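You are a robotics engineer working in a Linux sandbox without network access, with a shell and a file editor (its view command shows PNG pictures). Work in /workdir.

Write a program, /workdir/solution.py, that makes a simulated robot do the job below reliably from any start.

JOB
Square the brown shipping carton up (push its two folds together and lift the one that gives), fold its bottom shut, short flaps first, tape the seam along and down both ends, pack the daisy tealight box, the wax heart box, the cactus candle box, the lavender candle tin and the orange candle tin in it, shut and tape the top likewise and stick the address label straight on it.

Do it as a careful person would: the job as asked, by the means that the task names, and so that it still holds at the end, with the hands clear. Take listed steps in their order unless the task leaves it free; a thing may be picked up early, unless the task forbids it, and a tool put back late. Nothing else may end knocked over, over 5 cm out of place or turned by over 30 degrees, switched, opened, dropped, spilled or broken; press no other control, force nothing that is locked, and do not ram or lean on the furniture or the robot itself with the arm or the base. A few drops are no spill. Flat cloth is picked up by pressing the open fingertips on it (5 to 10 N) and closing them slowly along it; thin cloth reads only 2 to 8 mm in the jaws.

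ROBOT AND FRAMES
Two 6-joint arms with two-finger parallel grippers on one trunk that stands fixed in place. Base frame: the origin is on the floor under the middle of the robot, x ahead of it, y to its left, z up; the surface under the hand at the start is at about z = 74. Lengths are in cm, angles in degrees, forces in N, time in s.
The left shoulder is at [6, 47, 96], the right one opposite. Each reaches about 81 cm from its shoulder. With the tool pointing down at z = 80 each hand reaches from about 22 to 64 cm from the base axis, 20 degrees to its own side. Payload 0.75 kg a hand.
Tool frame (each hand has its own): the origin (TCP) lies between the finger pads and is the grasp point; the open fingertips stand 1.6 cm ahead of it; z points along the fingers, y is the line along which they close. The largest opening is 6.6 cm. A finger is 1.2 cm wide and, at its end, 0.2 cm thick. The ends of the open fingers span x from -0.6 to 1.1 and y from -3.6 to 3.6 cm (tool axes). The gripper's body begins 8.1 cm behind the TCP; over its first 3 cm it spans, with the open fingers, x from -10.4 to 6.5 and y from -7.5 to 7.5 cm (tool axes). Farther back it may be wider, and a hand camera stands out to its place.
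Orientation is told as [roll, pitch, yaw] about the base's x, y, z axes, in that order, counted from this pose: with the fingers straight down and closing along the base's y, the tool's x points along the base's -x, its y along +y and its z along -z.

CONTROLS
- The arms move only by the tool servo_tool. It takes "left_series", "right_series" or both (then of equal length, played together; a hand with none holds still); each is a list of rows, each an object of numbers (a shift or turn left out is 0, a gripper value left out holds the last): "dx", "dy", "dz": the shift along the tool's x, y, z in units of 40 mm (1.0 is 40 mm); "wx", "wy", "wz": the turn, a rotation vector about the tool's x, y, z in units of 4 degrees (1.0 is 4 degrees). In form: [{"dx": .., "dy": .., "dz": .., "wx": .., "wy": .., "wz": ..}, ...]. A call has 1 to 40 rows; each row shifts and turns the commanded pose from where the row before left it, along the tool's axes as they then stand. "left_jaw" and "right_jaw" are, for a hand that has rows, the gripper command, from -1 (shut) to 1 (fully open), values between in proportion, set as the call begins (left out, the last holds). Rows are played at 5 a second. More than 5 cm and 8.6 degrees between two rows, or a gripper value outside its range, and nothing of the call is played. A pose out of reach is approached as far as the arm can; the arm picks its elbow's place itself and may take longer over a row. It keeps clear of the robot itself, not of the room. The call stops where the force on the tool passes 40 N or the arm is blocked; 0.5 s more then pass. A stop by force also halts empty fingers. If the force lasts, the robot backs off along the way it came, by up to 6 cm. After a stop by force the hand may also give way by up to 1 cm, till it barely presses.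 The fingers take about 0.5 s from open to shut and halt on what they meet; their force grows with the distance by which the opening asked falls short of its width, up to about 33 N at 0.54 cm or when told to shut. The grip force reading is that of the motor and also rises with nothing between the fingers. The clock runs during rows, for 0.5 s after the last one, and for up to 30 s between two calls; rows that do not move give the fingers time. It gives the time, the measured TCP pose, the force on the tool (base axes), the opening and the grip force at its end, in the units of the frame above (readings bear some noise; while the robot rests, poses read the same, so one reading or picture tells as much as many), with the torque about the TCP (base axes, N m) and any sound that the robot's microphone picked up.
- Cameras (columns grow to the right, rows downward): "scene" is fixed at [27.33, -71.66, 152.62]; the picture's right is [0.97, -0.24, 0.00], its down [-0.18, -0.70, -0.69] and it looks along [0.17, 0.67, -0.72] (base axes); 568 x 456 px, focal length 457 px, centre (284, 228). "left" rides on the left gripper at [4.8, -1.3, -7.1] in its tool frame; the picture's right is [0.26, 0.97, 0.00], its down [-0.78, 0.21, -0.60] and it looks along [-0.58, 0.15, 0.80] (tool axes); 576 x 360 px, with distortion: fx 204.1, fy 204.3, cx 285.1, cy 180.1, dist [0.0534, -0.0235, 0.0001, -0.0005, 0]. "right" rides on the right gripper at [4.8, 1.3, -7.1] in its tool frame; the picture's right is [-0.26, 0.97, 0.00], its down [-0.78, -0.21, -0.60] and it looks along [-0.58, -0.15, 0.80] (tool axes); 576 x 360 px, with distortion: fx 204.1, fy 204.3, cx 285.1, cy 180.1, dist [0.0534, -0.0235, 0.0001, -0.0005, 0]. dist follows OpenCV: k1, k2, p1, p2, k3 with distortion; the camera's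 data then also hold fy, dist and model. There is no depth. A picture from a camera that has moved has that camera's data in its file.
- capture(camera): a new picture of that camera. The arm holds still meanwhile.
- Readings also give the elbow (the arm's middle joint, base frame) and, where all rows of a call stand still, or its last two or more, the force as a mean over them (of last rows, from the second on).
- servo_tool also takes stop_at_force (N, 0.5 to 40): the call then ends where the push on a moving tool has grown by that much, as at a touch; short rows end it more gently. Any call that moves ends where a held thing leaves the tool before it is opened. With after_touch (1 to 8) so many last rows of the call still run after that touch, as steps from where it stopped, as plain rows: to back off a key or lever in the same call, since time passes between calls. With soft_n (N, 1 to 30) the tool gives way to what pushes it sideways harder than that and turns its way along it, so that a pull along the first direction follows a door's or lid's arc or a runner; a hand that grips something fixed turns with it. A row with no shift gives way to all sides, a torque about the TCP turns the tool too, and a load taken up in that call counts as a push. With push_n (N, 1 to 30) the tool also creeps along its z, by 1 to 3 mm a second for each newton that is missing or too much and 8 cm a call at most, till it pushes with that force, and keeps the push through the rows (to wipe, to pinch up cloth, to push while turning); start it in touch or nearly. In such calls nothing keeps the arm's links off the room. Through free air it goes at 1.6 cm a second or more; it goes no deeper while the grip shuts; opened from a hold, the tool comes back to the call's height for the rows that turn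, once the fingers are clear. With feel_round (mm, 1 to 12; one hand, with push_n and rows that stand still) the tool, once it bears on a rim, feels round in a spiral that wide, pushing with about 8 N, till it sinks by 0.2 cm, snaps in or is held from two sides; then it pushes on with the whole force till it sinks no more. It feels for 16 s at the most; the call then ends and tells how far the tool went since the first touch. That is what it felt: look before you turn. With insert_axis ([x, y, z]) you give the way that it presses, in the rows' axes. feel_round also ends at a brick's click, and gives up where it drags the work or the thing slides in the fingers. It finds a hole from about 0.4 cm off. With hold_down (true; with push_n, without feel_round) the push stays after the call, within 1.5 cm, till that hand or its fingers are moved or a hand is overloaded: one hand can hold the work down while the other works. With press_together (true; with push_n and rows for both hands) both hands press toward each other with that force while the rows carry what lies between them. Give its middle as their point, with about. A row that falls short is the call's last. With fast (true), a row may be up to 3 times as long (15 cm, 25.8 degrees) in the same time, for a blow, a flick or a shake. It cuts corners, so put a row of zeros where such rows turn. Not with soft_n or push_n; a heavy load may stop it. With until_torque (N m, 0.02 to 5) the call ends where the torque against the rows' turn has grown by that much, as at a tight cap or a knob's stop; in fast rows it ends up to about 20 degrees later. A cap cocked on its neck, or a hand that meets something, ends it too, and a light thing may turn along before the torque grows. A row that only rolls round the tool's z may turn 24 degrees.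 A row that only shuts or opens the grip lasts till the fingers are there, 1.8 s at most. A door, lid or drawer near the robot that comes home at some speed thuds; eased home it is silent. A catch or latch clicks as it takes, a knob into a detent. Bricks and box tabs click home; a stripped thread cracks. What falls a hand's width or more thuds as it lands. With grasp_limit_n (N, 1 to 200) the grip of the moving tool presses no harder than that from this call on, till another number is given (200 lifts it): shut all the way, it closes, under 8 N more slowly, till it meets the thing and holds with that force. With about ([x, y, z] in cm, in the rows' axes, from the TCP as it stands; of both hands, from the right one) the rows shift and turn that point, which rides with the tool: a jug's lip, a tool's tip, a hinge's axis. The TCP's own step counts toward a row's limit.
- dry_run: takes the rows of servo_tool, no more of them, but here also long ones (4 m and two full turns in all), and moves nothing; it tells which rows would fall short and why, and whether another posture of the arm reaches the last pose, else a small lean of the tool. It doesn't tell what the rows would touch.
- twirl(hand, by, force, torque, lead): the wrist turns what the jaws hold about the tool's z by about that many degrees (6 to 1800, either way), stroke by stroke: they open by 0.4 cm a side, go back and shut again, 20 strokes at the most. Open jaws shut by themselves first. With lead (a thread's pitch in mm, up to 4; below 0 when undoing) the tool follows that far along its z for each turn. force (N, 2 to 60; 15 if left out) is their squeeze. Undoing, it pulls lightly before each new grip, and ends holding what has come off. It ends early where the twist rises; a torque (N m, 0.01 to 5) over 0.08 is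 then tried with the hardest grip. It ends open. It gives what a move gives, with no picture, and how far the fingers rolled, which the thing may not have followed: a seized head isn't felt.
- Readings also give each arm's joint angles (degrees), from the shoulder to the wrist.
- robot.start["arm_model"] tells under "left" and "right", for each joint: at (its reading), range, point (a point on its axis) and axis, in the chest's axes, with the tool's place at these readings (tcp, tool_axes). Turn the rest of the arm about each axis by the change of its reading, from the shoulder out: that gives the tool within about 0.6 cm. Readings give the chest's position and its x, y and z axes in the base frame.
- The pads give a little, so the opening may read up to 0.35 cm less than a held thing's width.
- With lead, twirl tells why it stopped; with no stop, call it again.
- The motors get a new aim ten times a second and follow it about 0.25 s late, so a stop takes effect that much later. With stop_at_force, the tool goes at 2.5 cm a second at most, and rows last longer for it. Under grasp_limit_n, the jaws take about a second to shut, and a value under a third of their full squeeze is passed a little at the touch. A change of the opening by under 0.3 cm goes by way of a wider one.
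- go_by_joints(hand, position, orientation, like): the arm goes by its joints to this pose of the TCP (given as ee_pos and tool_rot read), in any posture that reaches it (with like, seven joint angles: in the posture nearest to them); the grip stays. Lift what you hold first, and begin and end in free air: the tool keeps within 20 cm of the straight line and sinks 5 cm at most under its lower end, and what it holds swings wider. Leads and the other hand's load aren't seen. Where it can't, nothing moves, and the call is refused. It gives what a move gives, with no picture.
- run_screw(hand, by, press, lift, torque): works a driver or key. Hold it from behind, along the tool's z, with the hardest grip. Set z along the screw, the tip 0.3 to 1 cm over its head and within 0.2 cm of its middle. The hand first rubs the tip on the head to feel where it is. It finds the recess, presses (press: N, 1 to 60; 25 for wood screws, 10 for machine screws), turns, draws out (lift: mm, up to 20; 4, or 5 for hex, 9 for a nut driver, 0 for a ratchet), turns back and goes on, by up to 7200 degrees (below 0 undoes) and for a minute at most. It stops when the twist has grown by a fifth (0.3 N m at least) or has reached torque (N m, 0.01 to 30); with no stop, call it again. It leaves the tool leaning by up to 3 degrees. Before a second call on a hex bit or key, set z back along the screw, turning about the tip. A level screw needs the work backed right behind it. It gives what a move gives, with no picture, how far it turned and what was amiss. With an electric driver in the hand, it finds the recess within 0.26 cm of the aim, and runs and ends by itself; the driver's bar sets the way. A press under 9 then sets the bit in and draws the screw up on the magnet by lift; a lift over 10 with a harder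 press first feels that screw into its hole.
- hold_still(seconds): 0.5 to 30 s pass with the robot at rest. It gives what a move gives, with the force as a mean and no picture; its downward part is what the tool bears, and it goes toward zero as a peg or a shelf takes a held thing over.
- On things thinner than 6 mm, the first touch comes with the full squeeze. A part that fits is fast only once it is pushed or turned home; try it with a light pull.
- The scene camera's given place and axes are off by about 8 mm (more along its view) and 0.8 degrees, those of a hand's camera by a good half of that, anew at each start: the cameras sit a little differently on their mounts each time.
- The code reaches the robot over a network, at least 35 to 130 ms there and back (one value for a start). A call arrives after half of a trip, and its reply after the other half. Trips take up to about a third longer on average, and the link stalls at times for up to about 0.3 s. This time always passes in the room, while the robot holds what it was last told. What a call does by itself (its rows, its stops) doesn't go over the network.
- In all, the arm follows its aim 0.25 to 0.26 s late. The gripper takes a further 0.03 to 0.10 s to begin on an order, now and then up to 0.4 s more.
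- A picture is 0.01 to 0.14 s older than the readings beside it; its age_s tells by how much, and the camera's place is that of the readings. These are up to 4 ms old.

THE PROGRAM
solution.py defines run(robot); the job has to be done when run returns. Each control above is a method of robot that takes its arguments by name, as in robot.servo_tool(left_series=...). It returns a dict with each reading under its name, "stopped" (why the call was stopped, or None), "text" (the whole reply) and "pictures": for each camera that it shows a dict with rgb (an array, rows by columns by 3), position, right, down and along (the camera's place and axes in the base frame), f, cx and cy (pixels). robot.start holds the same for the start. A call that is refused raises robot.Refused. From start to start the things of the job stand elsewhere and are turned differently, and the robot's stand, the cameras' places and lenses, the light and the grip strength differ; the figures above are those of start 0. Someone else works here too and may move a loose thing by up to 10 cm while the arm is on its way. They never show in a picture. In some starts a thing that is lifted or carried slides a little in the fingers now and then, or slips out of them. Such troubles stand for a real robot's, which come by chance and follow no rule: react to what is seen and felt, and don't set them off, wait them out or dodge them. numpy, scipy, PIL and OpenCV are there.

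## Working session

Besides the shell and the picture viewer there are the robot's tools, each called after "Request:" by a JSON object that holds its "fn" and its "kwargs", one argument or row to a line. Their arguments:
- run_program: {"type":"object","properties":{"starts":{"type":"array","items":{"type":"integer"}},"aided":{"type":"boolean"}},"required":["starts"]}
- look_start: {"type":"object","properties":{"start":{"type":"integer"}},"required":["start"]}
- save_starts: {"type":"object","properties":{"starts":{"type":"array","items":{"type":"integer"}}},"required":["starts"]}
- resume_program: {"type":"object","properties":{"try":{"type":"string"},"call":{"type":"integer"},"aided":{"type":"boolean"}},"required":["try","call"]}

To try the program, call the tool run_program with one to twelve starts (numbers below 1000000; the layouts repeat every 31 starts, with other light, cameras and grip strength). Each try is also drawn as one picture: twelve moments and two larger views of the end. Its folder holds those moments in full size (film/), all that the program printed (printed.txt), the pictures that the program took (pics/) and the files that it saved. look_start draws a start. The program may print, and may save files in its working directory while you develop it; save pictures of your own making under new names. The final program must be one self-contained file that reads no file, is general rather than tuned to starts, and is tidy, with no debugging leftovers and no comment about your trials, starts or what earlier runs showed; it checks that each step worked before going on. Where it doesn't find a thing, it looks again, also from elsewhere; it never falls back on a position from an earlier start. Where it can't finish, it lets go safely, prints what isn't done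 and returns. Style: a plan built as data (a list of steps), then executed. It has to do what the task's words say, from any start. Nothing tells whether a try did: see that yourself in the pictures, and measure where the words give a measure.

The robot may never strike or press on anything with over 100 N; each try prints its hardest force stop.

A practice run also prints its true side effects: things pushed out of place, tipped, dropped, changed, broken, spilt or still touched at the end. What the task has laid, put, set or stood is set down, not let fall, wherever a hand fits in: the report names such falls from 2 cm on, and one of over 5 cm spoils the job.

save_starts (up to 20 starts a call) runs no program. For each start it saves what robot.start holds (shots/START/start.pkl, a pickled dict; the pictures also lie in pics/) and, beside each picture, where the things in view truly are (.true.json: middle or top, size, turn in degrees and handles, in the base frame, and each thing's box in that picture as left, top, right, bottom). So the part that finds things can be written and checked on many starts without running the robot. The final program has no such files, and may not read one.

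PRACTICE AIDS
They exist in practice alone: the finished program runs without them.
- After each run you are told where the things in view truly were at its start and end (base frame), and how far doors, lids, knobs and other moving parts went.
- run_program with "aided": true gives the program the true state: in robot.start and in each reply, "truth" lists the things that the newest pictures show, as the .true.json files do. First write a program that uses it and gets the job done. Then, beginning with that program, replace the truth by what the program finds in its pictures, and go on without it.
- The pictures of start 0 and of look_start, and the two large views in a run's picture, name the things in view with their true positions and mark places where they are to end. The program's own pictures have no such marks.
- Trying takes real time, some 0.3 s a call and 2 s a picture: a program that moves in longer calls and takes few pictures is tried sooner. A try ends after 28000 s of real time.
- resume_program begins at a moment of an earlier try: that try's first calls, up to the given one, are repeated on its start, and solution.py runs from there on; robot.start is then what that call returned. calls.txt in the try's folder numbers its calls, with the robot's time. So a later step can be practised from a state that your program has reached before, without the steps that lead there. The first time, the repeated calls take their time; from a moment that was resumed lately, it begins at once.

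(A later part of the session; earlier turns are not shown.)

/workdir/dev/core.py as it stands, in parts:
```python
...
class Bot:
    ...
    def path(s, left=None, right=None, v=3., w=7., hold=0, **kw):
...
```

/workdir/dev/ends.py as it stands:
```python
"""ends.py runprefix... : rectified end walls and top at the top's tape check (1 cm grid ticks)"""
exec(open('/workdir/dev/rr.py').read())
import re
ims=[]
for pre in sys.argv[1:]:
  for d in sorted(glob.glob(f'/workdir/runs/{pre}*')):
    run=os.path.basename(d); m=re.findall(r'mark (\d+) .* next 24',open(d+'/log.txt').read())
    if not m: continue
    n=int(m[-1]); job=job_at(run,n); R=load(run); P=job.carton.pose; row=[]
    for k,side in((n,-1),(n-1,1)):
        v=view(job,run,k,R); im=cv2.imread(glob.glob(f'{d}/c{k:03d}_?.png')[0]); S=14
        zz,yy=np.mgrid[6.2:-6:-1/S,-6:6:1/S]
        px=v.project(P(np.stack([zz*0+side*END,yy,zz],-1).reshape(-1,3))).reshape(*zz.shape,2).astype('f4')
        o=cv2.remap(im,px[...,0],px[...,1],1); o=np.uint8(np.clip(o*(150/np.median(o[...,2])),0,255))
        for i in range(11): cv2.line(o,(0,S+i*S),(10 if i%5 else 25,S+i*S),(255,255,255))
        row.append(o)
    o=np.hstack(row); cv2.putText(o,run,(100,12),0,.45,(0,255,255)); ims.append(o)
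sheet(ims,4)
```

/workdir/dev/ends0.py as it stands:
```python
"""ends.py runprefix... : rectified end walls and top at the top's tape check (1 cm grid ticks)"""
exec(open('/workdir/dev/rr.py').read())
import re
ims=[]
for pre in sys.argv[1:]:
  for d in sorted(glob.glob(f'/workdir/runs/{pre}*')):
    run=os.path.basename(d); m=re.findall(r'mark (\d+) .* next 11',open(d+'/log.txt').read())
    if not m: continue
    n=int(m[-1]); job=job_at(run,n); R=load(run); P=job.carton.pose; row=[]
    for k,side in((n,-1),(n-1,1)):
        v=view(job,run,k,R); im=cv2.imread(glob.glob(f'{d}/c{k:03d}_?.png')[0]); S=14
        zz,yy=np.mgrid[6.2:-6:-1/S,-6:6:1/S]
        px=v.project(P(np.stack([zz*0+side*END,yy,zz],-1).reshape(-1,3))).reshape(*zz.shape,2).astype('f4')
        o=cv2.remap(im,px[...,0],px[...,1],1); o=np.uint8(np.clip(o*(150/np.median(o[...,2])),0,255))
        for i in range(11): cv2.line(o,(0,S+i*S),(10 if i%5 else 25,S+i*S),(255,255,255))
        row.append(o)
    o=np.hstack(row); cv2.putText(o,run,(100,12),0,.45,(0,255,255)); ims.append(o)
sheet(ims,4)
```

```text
truly, at the start (base frame, cm): brown shipping carton middle [40.8, -13.6, 74.2], turned -86.0 degrees; daisy tealight box middle [46.2, 21.8, 75.2], turned -91.0 degrees; brown shipping carton inside top [36.3, -13.9, 82.8], turned -86.0 degrees; wax heart box middle [34.6, 19.2, 75.3], turned 26.0 degrees; cactus candle box middle [34.1, 8.0, 76.0], turned -143.0 degrees; lavender candle tin middle [48.3, 7.9, 75.9], turned -92.0 degrees; orange candle tin middle [56.1, 24.3, 75.9], turned 119.0 degrees; address label middle [57.7, 12.3, 81.5], turned -94.0 degrees; brown shipping carton left bottom flap middle [31.6, -10.7, 74.9], turned to 0.0 degrees (shut 90.0, open 0.0); brown shipping carton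 front bottom flap middle [31.4, -14.2, 74.2], turned to 0.0 degrees (shut 90.0, open 0.0); brown shipping carton left wall middle [40.6, -10.1, 74.9], turned to 2.0 degrees (shut 90.0, open 0.0); brown shipping carton back bottom flap middle [32.6, -31.2, 75.2], turned to 0.0 degrees (shut 90.0, open 0.0); label feeder middle [60.3, 12.1, 77.7], turned -94.0 degrees; brown shipping carton left top flap middle [49.5, -9.5, 74.9], turned to 0.0 degrees (shut 90.0, open 0.0); brown shipping carton front top flap middle [50.1, -13.0, 74.2], turned to 0.0 degrees (shut 90.0, open 0.0); brown shipping carton back wall middle [41.9, -30.5, 75.2], turned to 178.0 degrees (shut 90.0, open 0.0)
truly, at the end (base frame, cm): brown shipping carton middle [47.6, -11.4, 79.2], turned -50.0 degrees; address label middle [36.7, -18.4, 84.5], turned -140.0 degrees; brown shipping carton back top flap middle [37.8, -20.0, 84.3], turned to 90.2 degrees (shut 90.0, open 0.0); brown shipping carton left top flap middle [36.0, -11.1, 83.9], turned to 90.0 degrees (shut 90.0, open 0.0); brown shipping carton back wall middle [34.5, -22.8, 79.2], turned to 90.5 degrees (shut 90.0, open 0.0); brown shipping carton front top flap middle [44.3, -14.2, 84.3], turned to 90.2 degrees (shut 90.0, open 0.0); brown shipping carton right top flap middle [46.1, -23.1, 83.9], turned to 90.0 degrees (shut 90.0, open 0.0); brown shipping carton left wall middle [33.2, -7.8, 79.2], turned to 89.5 degrees (shut 90.0, open 0.0); brown shipping carton right wall middle [48.9, -26.4, 79.2], turned to 89.5 degrees (shut 90.0, open 0.0)
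truly, parts that move: brown shipping carton left bottom flap turns from 90 (shut) to 0 (open) degrees: 0 at the start, 0 to 148.2 on the way, 89.7 at the end; brown shipping carton front bottom flap turns from 90 (shut) to 0 (open) degrees: 0 at the start, -0.4 to 90.4 on the way, 90 at the end; brown shipping carton left wall turns from 90 (shut) to 0 (open) degrees: 2 at the start, 2 to 135 on the way, 89.5 at the end; brown shipping carton back bottom flap turns from 90 (shut) to 0 (open) degrees: 0 at the start, -0.8 to 90.4 on the way, 90 at the end; brown shipping carton left top flap turns from 90 (shut) to 0 (open) degrees: 0 at the start, 0 to 141.3 on the way, 90 at the end; brown shipping carton front top flap turns from 90 (shut) to 0 (open) degrees: 0 at the start, -84.8 to 90.3 on the way, 90.2 at the end; brown shipping carton back wall turns from 90 (shut) to 0 (open) degrees: 178 at the start, 45 to 178 on the way, 90.5 at the end; brown shipping carton right bottom flap turns from 90 (shut) to 0 (open) degrees: -0 at the start, -0 to 154.8 on the way, 89.7 at the end
The carton is packed, taped and labelled.

start 193: the program ran to its end; ended at 1418 s after 694 calls; force stops 0; side effects: none; picture: runs/103_start193/film.png
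truly, at the start (base frame, cm): brown shipping carton middle [45.7, -11.8, 74.2], turned -80.0 degrees; daisy tealight box middle [44.6, 24.4, 75.2], turned 152.0 degrees; brown shipping carton inside top [41.3, -12.7, 82.8], turned -80.0 degrees; wax heart box middle [60.4, 26.6, 75.3], turned 18.0 degrees; cactus candle box middle [34.3, 10.5, 76.0], turned 175.0 degrees; lavender candle tin middle [46.0, 8.7, 75.9], turned -10.0 degrees; orange candle tin middle [32.1, 21.5, 75.9], turned -123.0 degrees; address label middle [59.7, 12.9, 81.5], turned -77.0 degrees; brown shipping carton left bottom flap middle [36.2, -10.0, 74.9], turned to 0.0 degrees (shut 90.0, open 0.0); brown shipping carton front bottom flap middle [36.5, -13.5, 74.2], turned to 0.0 degrees (shut 90.0, open 0.0); brown shipping carton left wall middle [45.1, -8.4, 74.9], turned to 2.0 degrees (shut 90.0, open 0.0); brown shipping carton back bottom flap middle [39.6, -30.3, 75.2], turned to 0.0 degrees (shut 90.0, open 0.0); brown shipping carton back wall middle [48.8, -28.6, 75.2], turned to 178.0 degrees (shut 90.0, open 0.0); brown shipping carton right bottom flap middle [40.6, -33.6, 74.5], turned to -0.0 degrees (shut 90.0, open 0.0); brown shipping carton left top flap middle [53.9, -6.8, 74.9], turned to 0.0 degrees (shut 90.0, open 0.0); label feeder middle [62.2, 13.5, 77.7], turned -77.0 degrees
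truly, at the end (base frame, cm): brown shipping carton middle [47.3, -11.5, 79.2], turned -49.0 degrees; address label middle [36.5, -18.6, 84.5], turned -138.0 degrees; brown shipping carton back top flap middle [37.5, -20.1, 84.3], turned to 90.2 degrees (shut 90.0, open 0.0); brown shipping carton right top flap middle [45.9, -23.2, 83.9], turned to 90.0 degrees (shut 90.0, open 0.0); brown shipping carton back wall middle [34.2, -23.0, 79.2], turned to 90.3 degrees (shut 90.0, open 0.0); brown shipping carton right wall middle [48.8, -26.4, 79.2], turned to 89.7 degrees (shut 90.0, open 0.0); brown shipping carton front top flap middle [44.0, -14.4, 84.3], turned to 90.2 degrees (shut 90.0, open 0.0); brown shipping carton left top flap middle [35.6, -11.3, 83.9], turned to 90.0 degrees (shut 90.0, open 0.0); red tape gun middle [46.1, -49.3, 76.9], turned 18.0 degrees; brown shipping carton left wall middle [32.7, -8.1, 79.2], turned to 89.7 degrees (shut 90.0, open 0.0)
truly, parts that move: brown shipping carton left bottom flap turns from 90 (shut) to 0 (open) degrees: 0 at the start, 0 to 150.8 on the way, 89.7 at the end; brown shipping carton front bottom flap turns from 90 (shut) to 0 (open) degrees: 0 at the start, 0 to 90.4 on the way, 90 at the end; brown shipping carton left wall turns from 90 (shut) to 0 (open) degrees: 2 at the start, 2 to 135 on the way, 89.7 at the end; brown shipping carton back bottom flap turns from 90 (shut) to 0 (open) degrees: 0 at the start, 0 to 90.3 on the way, 90 at the end; brown shipping carton back wall turns from 90 (shut) to 0 (open) degrees: 178 at the start, 45 to 178 on the way, 90.3 at the end; brown shipping carton right bottom flap turns from 90 (shut) to 0 (open) degrees: -0 at the start, -0 to 151.1 on the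 way, 89.8 at the end; brown shipping carton left top flap turns from 90 (shut) to 0 (open) degrees: 0 at the start, 0 to 141 on the way, 90 at the end; brown shipping carton back top flap turns from 90 (shut) to 0 (open) degrees: 0 at the start, -87.6 to 90.3 on the way, 90.2 at the end
Could not pack the wax heart box: the hand has missed the wax heart box.
Could not pack the cactus candle box: the cactus candle box has been moved.
The carton is packed, taped and labelled.

start 194: the program ran to its end; ended at 1355 s after 653 calls; force stops 0; side effects: none; picture: runs/103_start194/film.png
truly, at the start (base frame, cm): daisy tealight box middle [43.0, 19.6, 75.2], turned -132.0 degrees; brown shipping carton inside top [33.6, -11.1, 82.8], turned -91.0 degrees; wax heart box middle [33.2, 24.3, 75.3], turned -93.0 degrees; cactus candle box middle [37.4, 7.5, 76.0], turned -27.0 degrees; lavender candle tin middle [45.5, 7.5, 75.9], turned -91.0 degrees; orange candle tin middle [58.2, 24.0, 75.9], turned 156.0 degrees; address label middle [58.8, 10.8, 81.5], turned -98.0 degrees; brown shipping carton left bottom flap middle [29.1, -7.5, 74.9], turned to 0.0 degrees (shut 90.0, open 0.0); brown shipping carton front bottom flap middle [28.7, -11.0, 74.2], turned to 0.0 degrees (shut 90.0, open 0.0); brown shipping carton left wall middle [38.1, -7.6, 74.9], turned to 2.0 degrees (shut 90.0, open 0.0); brown shipping carton back bottom flap middle [28.5, -28.0, 75.2], turned to 0.0 degrees (shut 90.0, open 0.0); brown shipping carton back wall middle [37.9, -28.1, 75.2], turned to 178.0 degrees (shut 90.0, open 0.0); brown shipping carton left top flap middle [47.1, -7.7, 74.9], turned to 0.0 degrees (shut 90.0, open 0.0); brown shipping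 carton front top flap middle [47.4, -11.2, 74.2], turned to 0.0 degrees (shut 90.0, open 0.0); brown shipping carton back top flap middle [47.3, -28.2, 75.2], turned to 0.0 degrees (shut 90.0, open 0.0)
truly, at the end (base frame, cm): brown shipping carton middle [46.6, -11.8, 79.2], turned -50.0 degrees; address label middle [35.9, -18.9, 84.5], turned -140.0 degrees; brown shipping carton right top flap middle [45.1, -23.5, 83.9], turned to 90.0 degrees (shut 90.0, open 0.0); red tape gun middle [49.7, -53.3, 76.9], turned 11.0 degrees; brown shipping carton back top flap middle [36.7, -20.3, 84.3], turned to 90.3 degrees (shut 90.0, open 0.0); brown shipping carton right wall middle [47.9, -26.7, 79.2], turned to 89.7 degrees (shut 90.0, open 0.0); brown shipping carton back wall middle [33.4, -23.1, 79.2], turned to 90.3 degrees (shut 90.0, open 0.0); brown shipping carton front top flap middle [43.3, -14.6, 84.3], turned to 90.2 degrees (shut 90.0, open 0.0); brown shipping carton left top flap middle [34.9, -11.5, 83.9], turned to 90.0 degrees (shut 90.0, open 0.0)
truly, parts that move: brown shipping carton left bottom flap turns from 90 (shut) to 0 (open) degrees: 0 at the start, 0 to 152.1 on the way, 89.7 at the end; brown shipping carton front bottom flap turns from 90 (shut) to 0 (open) degrees: 0 at the start, -1.5 to 90.4 on the way, 90 at the end; brown shipping carton left wall turns from 90 (shut) to 0 (open) degrees: 2 at the start, 2 to 135 on the way, 89.7 at the end; brown shipping carton back bottom flap turns from 90 (shut) to 0 (open) degrees: 0 at the start, -1.5 to 90.4 on the way, 90 at the end; brown shipping carton back wall turns from 90 (shut) to 0 (open) degrees: 178 at the start, 45 to 178 on the way, 90.3 at the end; brown shipping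 carton left top flap turns from 90 (shut) to 0 (open) degrees: 0 at the start, 0 to 141.5 on the way, 90 at the end; brown shipping carton front top flap turns from 90 (shut) to 0 (open) degrees: 0 at the start, -87.6 to 90.3 on the way, 90.2 at the end; brown shipping carton back top flap turns from 90 (shut) to 0 (open) degrees: 0 at the start, -88.5 to 90.3 on the way, 90.3 at the end
The carton is packed, taped and labelled.

start 195: the program ran to its end; ended at 1360 s after 638 calls; force stops 0; side effects: none; picture: runs/103_start195/film.png
truly, at the start (base frame, cm): brown shipping carton middle [41.8, -23.6, 74.2], turned -74.0 degrees; daisy tealight box middle [39.7, 15.6, 75.2], turned 93.0 degrees; brown shipping carton inside top [37.5, -24.8, 82.8], turned -74.0 degrees; wax heart box middle [30.1, 13.8, 75.3], turned -80.0 degrees; cactus candle box middle [31.2, 2.4, 76.0], turned -76.0 degrees; lavender candle tin middle [45.0, 0.9, 75.9], turned -30.0 degrees; orange candle tin middle [56.1, 13.6, 75.9], turned -94.0 degrees; address label middle [56.6, 1.5, 81.5], turned -91.0 degrees; label feeder middle [59.2, 1.5, 77.7], turned -91.0 degrees; brown shipping carton left bottom flap middle [32.2, -22.7, 74.9], turned to 0.0 degrees (shut 90.0, open 0.0); brown shipping carton front bottom flap middle [32.8, -26.2, 74.2], turned to 0.0 degrees (shut 90.0, open 0.0); brown shipping carton left wall middle [40.8, -20.2, 74.9], turned to 2.0 degrees (shut 90.0, open 0.0); brown shipping carton left top flap middle [49.4, -17.6, 74.9], turned to 0.0 degrees (shut 90.0, open 0.0); brown shipping carton back bottom flap middle [37.6, -42.5, 75.2], turned to 0.0 degrees (shut 90.0, open 0.0); brown shipping carton front top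 flap middle [50.8, -20.9, 74.2], turned to 0.0 degrees (shut 90.0, open 0.0); brown shipping carton back wall middle [46.6, -39.9, 75.2], turned to 178.0 degrees (shut 90.0, open 0.0)
truly, at the end (base frame, cm): brown shipping carton middle [46.6, -11.5, 79.2], turned -50.0 degrees; address label middle [35.9, -18.3, 84.5], turned -139.0 degrees; brown shipping carton right top flap middle [45.1, -23.1, 83.9], turned to 90.0 degrees (shut 90.0, open 0.0); brown shipping carton back top flap middle [36.7, -20.0, 84.3], turned to 90.3 degrees (shut 90.0, open 0.0); brown shipping carton right wall middle [47.9, -26.4, 79.2], turned to 89.7 degrees (shut 90.0, open 0.0); brown shipping carton back wall middle [33.5, -22.8, 79.2], turned to 90.3 degrees (shut 90.0, open 0.0); brown shipping carton front top flap middle [43.3, -14.3, 84.3], turned to 90.2 degrees (shut 90.0, open 0.0); red tape gun middle [56.3, -61.5, 76.9], turned 2.0 degrees; brown shipping carton left top flap middle [34.9, -11.1, 83.9], turned to 90.0 degrees (shut 90.0, open 0.0)
truly, parts that move: brown shipping carton left bottom flap turns from 90 (shut) to 0 (open) degrees: 0 at the start, 0 to 148 on the way, 89.7 at the end; brown shipping carton front bottom flap turns from 90 (shut) to 0 (open) degrees: 0 at the start, 0 to 90.3 on the way, 90 at the end; brown shipping carton left wall turns from 90 (shut) to 0 (open) degrees: 2 at the start, 2 to 135 on the way, 89.7 at the end; brown shipping carton left top flap turns from 90 (shut) to 0 (open) degrees: 0 at the start, 0 to 141.5 on the way, 90 at the end; brown shipping carton back bottom flap turns from 90 (shut) to 0 (open) degrees: 0 at the start, 0 to 90.3 on the way, 90 at the end; brown shipping carton front top flap turns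 from 90 (shut) to 0 (open) degrees: 0 at the start, -81.2 to 90.3 on the way, 90.2 at the end; brown shipping carton back wall turns from 90 (shut) to 0 (open) degrees: 178 at the start, 45 to 178 on the way, 90.3 at the end; brown shipping carton back top flap turns from 90 (shut) to 0 (open) degrees: 0 at the start, -90.2 to 90.3 on the way, 90.3 at the end
The carton is packed, taped and labelled.

start 196: the program ran to its end; ended at 1337 s after 629 calls; force stops 0; side effects: none; picture: runs/103_start196/film.png
truly, at the start (base frame, cm): brown shipping carton middle [49.8, -3.5, 74.2], turned -90.0 degrees; daisy tealight box middle [45.3, 27.0, 75.2], turned -87.0 degrees; brown shipping carton inside top [45.3, -3.5, 82.8], turned -90.0 degrees; wax heart box middle [37.3, 30.6, 75.3], turned -7.0 degrees; cactus candle box middle [32.7, 14.9, 76.0], turned -177.0 degrees; lavender candle tin middle [47.9, 13.5, 75.9], turned 88.0 degrees; orange candle tin middle [59.6, 30.8, 75.9], turned 119.0 degrees; address label middle [60.8, 18.0, 81.5], turned -90.0 degrees; brown shipping carton left bottom flap middle [40.8, 0.0, 74.9], turned to 0.0 degrees (shut 90.0, open 0.0); brown shipping carton front bottom flap middle [40.4, -3.5, 74.2], turned to 0.0 degrees (shut 90.0, open 0.0); brown shipping carton back bottom flap middle [40.4, -20.5, 75.2], turned to 0.0 degrees (shut 90.0, open 0.0); brown shipping carton left wall middle [49.8, 0.0, 74.9], turned to 2.0 degrees (shut 90.0, open 0.0); brown shipping carton back wall middle [49.8, -20.5, 75.2], turned to 178.0 degrees (shut 90.0, open 0.0); brown shipping carton left top flap middle [58.8, 0.0, 74.9], turned to 0.0 degrees (shut 90.0, open 0.0); label feeder middle [63.4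, 18.0, 77.7], turned -90.0 degrees; brown shipping carton front top flap middle [59.2, -3.5, 74.2], turned to 0.0 degrees (shut 90.0, open 0.0)
truly, at the end (base frame, cm): brown shipping carton middle [46.9, -10.4, 79.2], turned -49.0 degrees; address label middle [36.4, -17.5, 84.5], turned -139.0 degrees; brown shipping carton right top flap middle [45.6, -22.1, 83.9], turned to 90.0 degrees (shut 90.0, open 0.0); red tape gun middle [50.7, -45.6, 76.9], turned 15.0 degrees; brown shipping carton back top flap middle [37.2, -19.1, 84.3], turned to 90.2 degrees (shut 90.0, open 0.0); brown shipping carton right wall middle [48.5, -25.3, 79.2], turned to 89.6 degrees (shut 90.0, open 0.0); brown shipping carton back wall middle [33.9, -21.9, 79.2], turned to 90.4 degrees (shut 90.0, open 0.0); brown shipping carton front top flap middle [43.7, -13.3, 84.3], turned to 90.2 degrees (shut 90.0, open 0.0); brown shipping carton left wall middle [32.4, -7.0, 79.2], turned to 89.6 degrees (shut 90.0, open 0.0); brown shipping carton left top flap middle [35.3, -10.2, 83.9], turned to 90.0 degrees (shut 90.0, open 0.0)
truly, parts that move: brown shipping carton left bottom flap turns from 90 (shut) to 0 (open) degrees: 0 at the start, 0 to 156.2 on the way, 89.8 at the end; brown shipping carton front bottom flap turns from 90 (shut) to 0 (open) degrees: 0 at the start, -1.5 to 90.6 on the way, 90 at the end; brown shipping carton back bottom flap turns from 90 (shut) to 0 (open) degrees: 0 at the start, -1.5 to 90.4 on the way, 90 at the end; brown shipping carton left wall turns from 90 (shut) to 0 (open) degrees: 2 at the start, 2 to 135 on the way, 89.6 at the end; brown shipping carton back wall turns from 90 (shut) to 0 (open) degrees: 178 at the start, 45 to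 178 on the way, 90.4 at the end; brown shipping carton left top flap turns from 90 (shut) to 0 (open) degrees: 0 at the start, 0 to 141.6 on the way, 90 at the end; brown shipping carton front top flap turns from 90 (shut) to 0 (open) degrees: 0 at the start, -86.8 to 90.3 on the way, 90.2 at the end; brown shipping carton back top flap turns from 90 (shut) to 0 (open) degrees: 0 at the start, -90.3 to 90.3 on the way, 90.2 at the end
The carton is packed, taped and labelled.

start 215: the program ran to its end; ended at 1417 s after 695 calls; force stops 0; side effects: none; picture: runs/103_start215/film.png
truly, at the start (base frame, cm): brown shipping carton middle [43.7, -13.8, 74.2], turned -73.0 degrees; daisy tealight box middle [51.2, 17.9, 75.2], turned 176.0 degrees; brown shipping carton inside top [39.4, -15.2, 82.8], turned -73.0 degrees; wax heart box middle [36.0, 11.6, 75.3], turned -28.0 degrees; cactus candle box middle [45.5, 9.3, 76.0], turned -84.0 degrees; lavender candle tin middle [53.4, 9.1, 75.9], turned 93.0 degrees; orange candle tin middle [64.3, 19.6, 75.9], turned -35.0 degrees; address label middle [62.9, 6.9, 81.5], turned -96.0 degrees; brown shipping carton left bottom flap middle [34.0, -13.1, 74.9], turned to 0.0 degrees (shut 90.0, open 0.0); brown shipping carton front bottom flap middle [34.7, -16.6, 74.2], turned to 0.0 degrees (shut 90.0, open 0.0); brown shipping carton left wall middle [42.6, -10.5, 74.9], turned to 2.0 degrees (shut 90.0, open 0.0); label feeder middle [65.4, 6.6, 77.7], turned -96.0 degrees; brown shipping carton back bottom flap middle [39.7, -32.8, 75.2], turned to 0.0 degrees (shut 90.0, open 0.0); brown shipping carton left top flap middle [51.2, -7.8, 74.9], turned to 0.0 degrees (shut 90.0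, open 0.0); brown shipping carton back wall middle [48.7, -30.1, 75.2], turned to 178.0 degrees (shut 90.0, open 0.0); brown shipping carton front top flap middle [52.6, -11.1, 74.2], turned to 0.0 degrees (shut 90.0, open 0.0)
truly, at the end (base frame, cm): brown shipping carton middle [46.5, -10.2, 79.2], turned -48.0 degrees; address label middle [35.8, -17.5, 84.5], turned -138.0 degrees; brown shipping carton back top flap middle [36.8, -19.0, 84.3], turned to 90.3 degrees (shut 90.0, open 0.0); brown shipping carton left top flap middle [34.8, -10.2, 83.9], turned to 90.0 degrees (shut 90.0, open 0.0); brown shipping carton back wall middle [33.6, -21.9, 79.2], turned to 90.4 degrees (shut 90.0, open 0.0); brown shipping carton right top flap middle [45.3, -21.9, 83.9], turned to 90.0 degrees (shut 90.0, open 0.0); brown shipping carton front top flap middle [43.3, -13.1, 84.3], turned to 90.2 degrees (shut 90.0, open 0.0); brown shipping carton left wall middle [31.9, -7.0, 79.2], turned to 89.6 degrees (shut 90.0, open 0.0); brown shipping carton right wall middle [48.2, -25.1, 79.2], turned to 89.6 degrees (shut 90.0, open 0.0)
truly, parts that move: brown shipping carton left bottom flap turns from 90 (shut) to 0 (open) degrees: 0 at the start, 0 to 146.7 on the way, 89.8 at the end; brown shipping carton front bottom flap turns from 90 (shut) to 0 (open) degrees: 0 at the start, 0 to 90.3 on the way, 90 at the end; brown shipping carton left wall turns from 90 (shut) to 0 (open) degrees: 2 at the start, 2 to 135 on the way, 89.6 at the end; brown shipping carton back bottom flap turns from 90 (shut) to 0 (open) degrees: 0 at the start, 0 to 90.3 on the way, 90 at the end; brown shipping carton left top flap turns from 90 (shut) to 0 (open) degrees: 0 at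 the start, 0 to 141.7 on the way, 90 at the end; brown shipping carton back wall turns from 90 (shut) to 0 (open) degrees: 178 at the start, 45 to 178 on the way, 90.4 at the end; brown shipping carton front top flap turns from 90 (shut) to 0 (open) degrees: 0 at the start, -85.4 to 90.3 on the way, 90.2 at the end; brown shipping carton right bottom flap turns from 90 (shut) to 0 (open) degrees: -0 at the start, -0 to 147.1 on the way, 89.8 at the end
Could not put the tape gun back: a move ended early: stopped in row 39 (right hand): the held thing left the tool; the commanded pose is now the measured one.
Could not pack the cactus candle box: the cactus candle box has been moved.
The carton is packed, taped and labelled.
```

```bash
cd /workdir && cp solution.py tmp/clean_103.py && cp -r src tmp/src_103 && python3 dev/ends0.py 103
```

```text
Traceback (most recent call last):
  File "/workdir/dev/ends0.py", line 7, in <module>
    run=os.path.basename(d); m=re.findall(r'mark (\d+) .* next 11',open(d+'/log.txt').read())
                                                                   ~~~~^^^^^^^^^^^^^^
FileNotFoundError: [Errno 2] No such file or directory: '/workdir/runs/103_start186/log.txt'
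```

View /workdir/tmp/a.png

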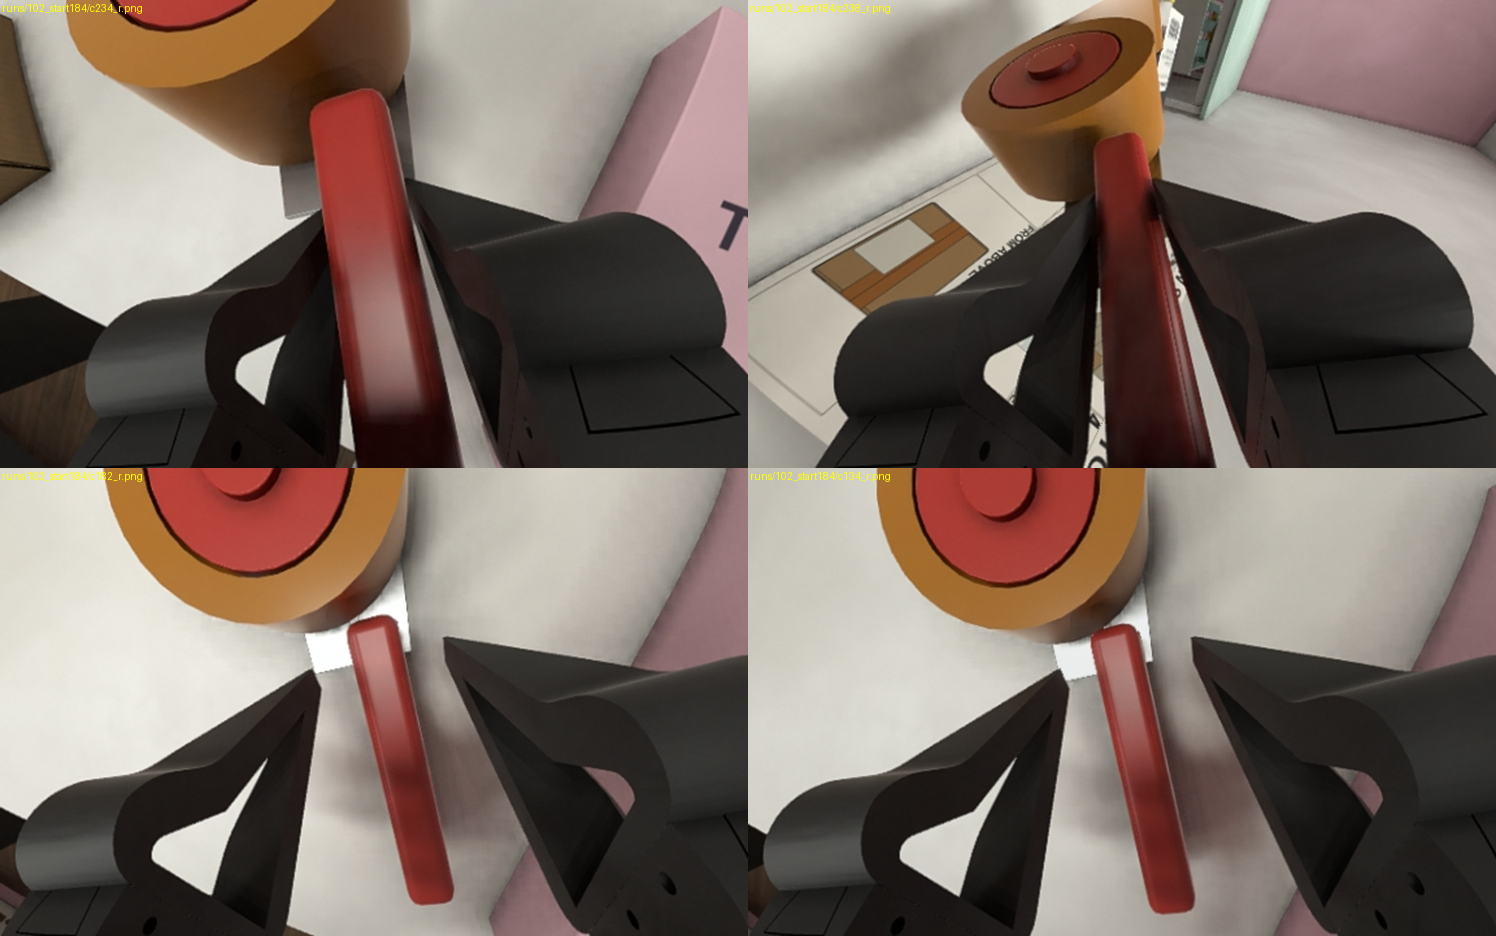

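View /workdir/runs/103_start215/film.png

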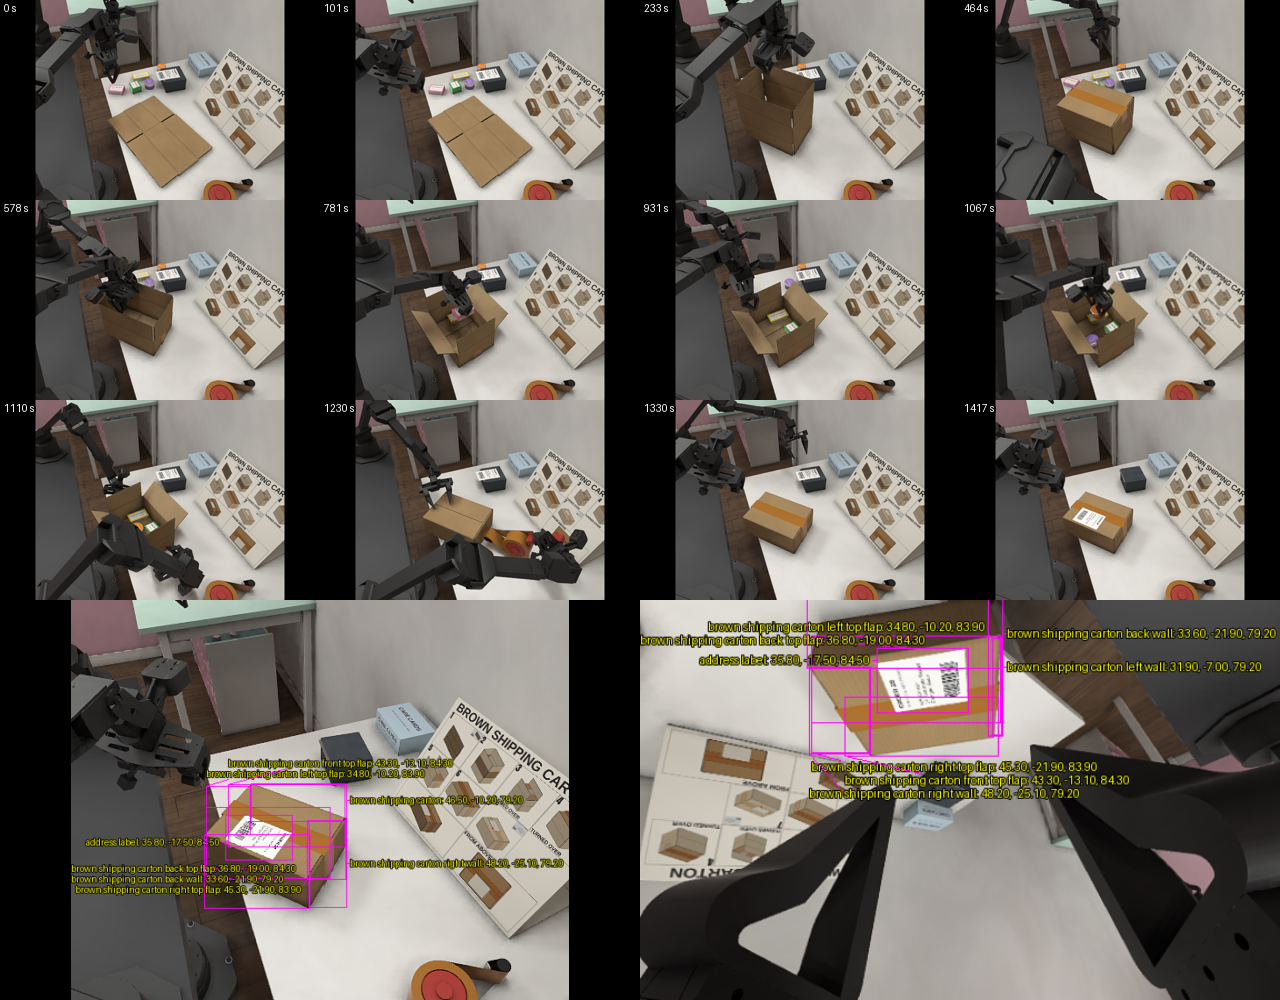

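```bash
cd /workdir && cat dev/ends.py; python3 dev/ends.py 103; ls runs/103_start215/film
```

```text
"""ends.py runprefix... : rectified end walls and top at the top's tape check (1 cm grid ticks)"""
exec(open('/workdir/dev/rr.py').read())
import re
ims=[]
for pre in sys.argv[1:]:
  for d in sorted(glob.glob(f'/workdir/runs/{pre}*')):
    run=os.path.basename(d); m=re.findall(r'mark (\d+) .* next 24',open(d+'/log.txt').read())
    if not m: continue
    n=int(m[-1]); job=job_at(run,n); R=load(run); P=job.carton.pose; row=[]
    for k,side in((n,-1),(n-1,1)):
        v=view(job,run,k,R); im=cv2.imread(glob.glob(f'{d}/c{k:03d}_?.png')[0]); S=14
        zz,yy=np.mgrid[6.2:-6:-1/S,-6:6:1/S]
        px=v.project(P(np.stack([zz*0+side*END,yy,zz],-1).reshape(-1,3))).reshape(*zz.shape,2).astype('f4')
        o=cv2.remap(im,px[...,0],px[...,1],1); o=np.uint8(np.clip(o*(150/np.median(o[...,2])),0,255))
        for i in range(11): cv2.line(o,(0,S+i*S),(10 if i%5 else 25,S+i*S),(255,255,255))
        row.append(o)
    o=np.hstack(row); cv2.putText(o,run,(100,12),0,.45,(0,255,255)); ims.append(o)
sheet(ims,4)
00_0s.png
01_101s.png
02_233s.png
03_464s.png
04_578s.png
05_781s.png
06_931s.png
07_1067s.png
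08_1110s.png
09_1230s.png
10_1330s.png
11_1417s.pngTraceback (most recent call last):
  File "/workdir/dev/ends.py", line 7, in <module>
    run=os.path.basename(d); m=re.findall(r'mark (\d+) .* next 24',open(d+'/log.txt').read())
                                                                   ~~~~^^^^^^^^^^^^^^
FileNotFoundError: [Errno 2] No such file or directory: '/workdir/runs/103_start186/log.txt'
```

View /workdir/tmp/a.png

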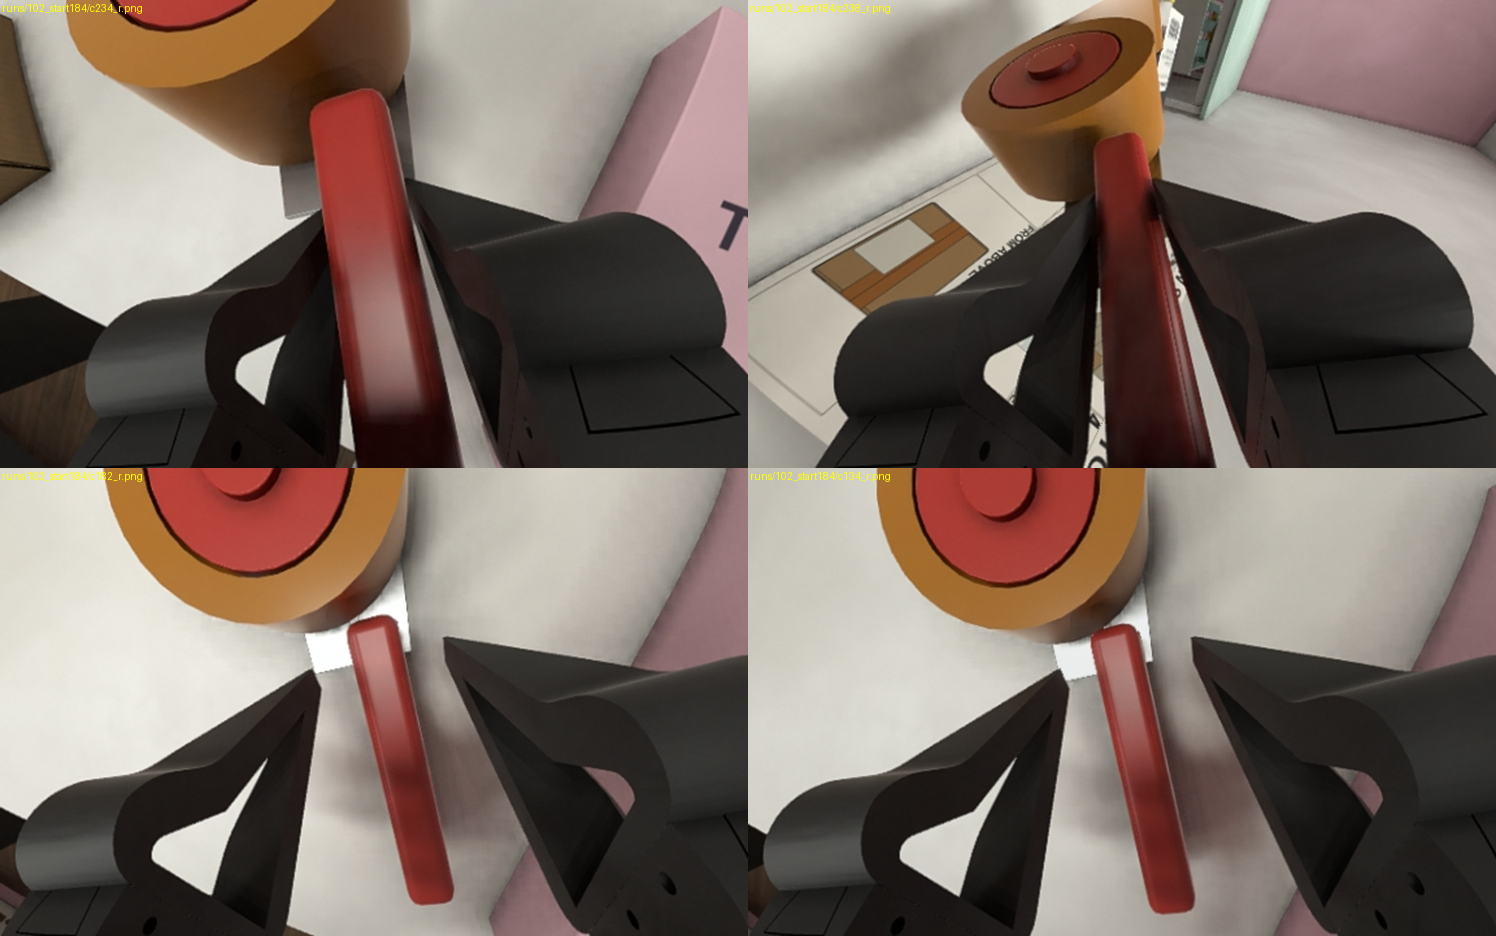

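```bash
cd /workdir && cat dev/pat.py; python3 dev/pat.py 103_start186 300 480;  python3 dev/pat.py 103_start186 900 1300; ls runs/103_start186/pics | tail -8; cat runs/103_start186/pics/$(ls runs/103_start186/pics | tail -2 | head -1) | head -c 600
```

```text
"""pattern of calls of a clean run: counts of moves between picture groups"""
import sys,glob,os
run=sys.argv[1]; a,b=float(sys.argv[2]),float(sys.argv[3])
pics=sorted(os.path.basename(f) for f in glob.glob(f'/workdir/runs/{run}/pics/*.png'))[3:]
o=[];k=0;m=[];last=0
for l in open(f'/workdir/runs/{run}/calls.txt'):
    n,t,_,w=l.split()[:4]; t=float(t)
    if w=='capture':
        if a<=t<=b: o.append((f"\n#{n} t={t} [{' '.join(m)}] " if m else '')+pics[k][:5])
        k+=1; m=[]
    else: m.append(f'{t-last:.1f}')
    last=t
print(*o)

#155 t=370.5 [1.5 0.8 1.2 1.0 1.1 6.4 1.6 2.5 1.8 1.7 1.6 1.4 2.2 2.5 1.8 1.8 1.8 1.7 8.6 4.2 1.2 1.0 2.4 1.5 3.4 2.5 9.3 1.0 3.2 2.0 2.0] 186_s 187_r 
#160 t=379.4 [3.0 1.3 4.5] 191_s 192_l 193_r 
#165 t=384.8 [2.5 2.7] 196_l 197_r 
#169 t=389.4 [2.0 2.4] 200_s 201_l 202_r 
#174 t=401.4 [7.1 4.6] 205_s 206_l 207_r 
#185 t=424.1 [2.5 3.4 3.6 2.8 2.0 2.6 1.5 4.0] 217_s 218_l 219_r 
#190 t=431.2 [5.0 1.8] 222_s 223_l 224_r 
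#195 t=443.6 [4.6 7.5] 227_s 228_l 229_r 
#204 t=462.1 [2.3 2.8 2.0 5.7 1.0 4.4] 236_s 237_l 238_r 
#210 t=479.5 [5.0 9.6 2.6] 242_s 243_l 244_r

#427 t=905.8 [5.5 5.6 6.0] 463_l 
#430 t=908.1 [1.4 0.8] 466_l 
#440 t=933.9 [1.8 1.9 1.7 5.1 2.3 2.2 1.8 4.4 4.6] 476_r 
#444 t=937.0 [1.5 0.7 0.8] 481_r 
#449 t=948.8 [1.8 1.4 1.8 6.8] 486_s 487_l 488_r 
#463 t=971.1 [2.2 1.4 1.2 0.9 1.2 1.2 1.6 2.8 5.1 2.7 1.8] 500_s 501_l 502_r 
#468 t=975.4 [2.2 1.8] 505_s 506_l 507_r 
#473 t=986.4 [6.1 4.8] 510_s 511_l 512_r 
#482 t=1004.4 [2.6 2.6 2.2 4.8 1.0 4.5] 519_s 520_l 521_r 
#487 t=1017.1 [5.7 6.8] 524_s 525_l 526_r 
#498 t=1041.5 [5.4 0.8 0.8 7.5 3.0 2.0 2.2 2.4] 535_s 536_l 537_r 
#504 t=1058.1 [6.3 8.8 1.2] 541_s 542_l 543_r 
#516 t=1089.7 [5.9 2.0 0.8 4.6 1.4 2.1 2.0 9.1 3.6] 553_r 
#518 t=1091.8 [2.1] 555_r 
#524 t=1100.8 [1.4 1.6 2.8 1.6 1.5] 561_r 
#526 t=1107.9 [7.0] 563_s 564_l 565_r 
#560 t=1184.7 [1.3 0.8 1.2 1.1 1.2 6.4 1.7 2.4 1.7 1.8 1.7 1.4 2.1 2.6 1.8 1.8 2.0 1.7 8.6 4.2 1.2 1.0 2.3 1.6 3.4 2.4 9.1 1.3 3.0 1.8 2.0] 598_s 599_r 
#565 t=1193.7 [3.5 1.0 4.4] 603_s 604_l 605_r 
#570 t=1199.2 [3.0 2.4] 608_l 609_r 
#574 t=1209.2 [6.2 3.6] 612_s 613_l 
#577 t=1212.6 [3.2] 615_s 616_l 
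#583 t=1221.6 [6.1 1.0 0.8 0.9] 621_l 
#589 t=1236.3 [1.8 1.6 4.4 4.4 2.4] 627_s 628_r 
#592 t=1239.5 [3.0] 630_r 
#597 t=1249.4 [1.4 1.1 0.8 6.5] 635_s 636_l 637_r 
#616 t=1288.7 [5.2 3.4 2.2 7.4 1.2 2.2 1.6 1.2 2.0 1.0 2.1 1.0 2.9 1.0 2.8 1.8] 654_s 655_l 656_r
637_right.json
637_right.png
654_scene.json
654_scene.png
655_left.json
655_left.png
656_right.json
656_right.png
{"position": [42.79, -22.75, 113.82], "right": [0.858, 0.5134, -0.018], "down": [0.4925, -0.8121, 0.313], "along": [0.146, -0.2774, -0.9496], "f": 204.1, "cx": 285.1, "cy": 180.1, "fy": 204.3, "dist": [0.0534, -0.0235, 0.0001, -0.0005, 0], "model": "radial", "age_s": 0.092}
```

```bash
cd /workdir && cat > dev/proof.py <<'E'
"""proof.py prefix first last: for clean runs: bottom seam + ends, goods inside, top ends, label"""
import sys,glob,os,cv2,numpy as np
rows=[]
for d in sorted(glob.glob(f'/workdir/runs/{sys.argv[1]}*'))[int(sys.argv[2]):int(sys.argv[3])]:
    pics=sorted(glob.glob(d+'/pics/*.png'),key=lambda f:int(os.path.basename(f).split('_')[0]))[3:]
    groups=[];k=0;new=True;moves=0
    for l in open(d+'/calls.txt'):
        if l.split()[3]=='capture':
            if new: groups.append([moves,[]])
            groups[-1][1].append(pics[k]);k+=1;new=False;moves=0
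        else: new=True;moves+=1
    kind=[''.join(os.path.basename(f).split('_')[1][0] for f in g) for _,g in groups]
    ends=[i for i,c in enumerate(kind) if c=='lr' and any(groups[j][0]>22 for j in range(i))]
    def crop(f,x0,y0,x1,y1,w=230,h=170): return cv2.resize(cv2.imread(f)[y0:y1,x0:x1],(w,h),interpolation=cv2.INTER_AREA)
    def count(f):
        h=cv2.cvtColor(cv2.imread(f),cv2.COLOR_BGR2HSV)[40:250,150:430]
        return ((h[...,0]>122)&(h[...,0]<155)&(h[...,1]>50)&(h[...,2]>30)).sum()
    b,t=ends[0],ends[-1]
    cands=[f for _,g in groups[b:t] for f in g if 'scene' not in f]
    inside=[f for f in cands[-26:] if count(f)>250]
    inside=inside[-3] if len(inside)>2 else cands[-20]
    row=[crop(groups[b-1][1][0],150,140,400,350)]+[crop(f,150,20,430,230) for f in groups[b][1]]+[crop(inside,130,20,450,260)]
    row+=[crop(f,150,20,430,230) for f in groups[t][1]]+[crop(sorted(glob.glob(d+'/film/*.png'))[-1],130,190,350,360)]
    o=np.hstack(row); o=np.uint8(255*(o/255.)**0.7); cv2.putText(o,os.path.basename(d),(3,12),0,.45,(255,0,0)); rows.append(o)
cv2.imwrite(sys.argv[4] if len(sys.argv)>4 else '/workdir/tmp/a.png',np.vstack(rows))
E
python3 dev/proof.py 103 0 6 tmp/a.png; python3 dev/proof.py 103 6 12 tmp/b.png
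```

```text
(no output)
```

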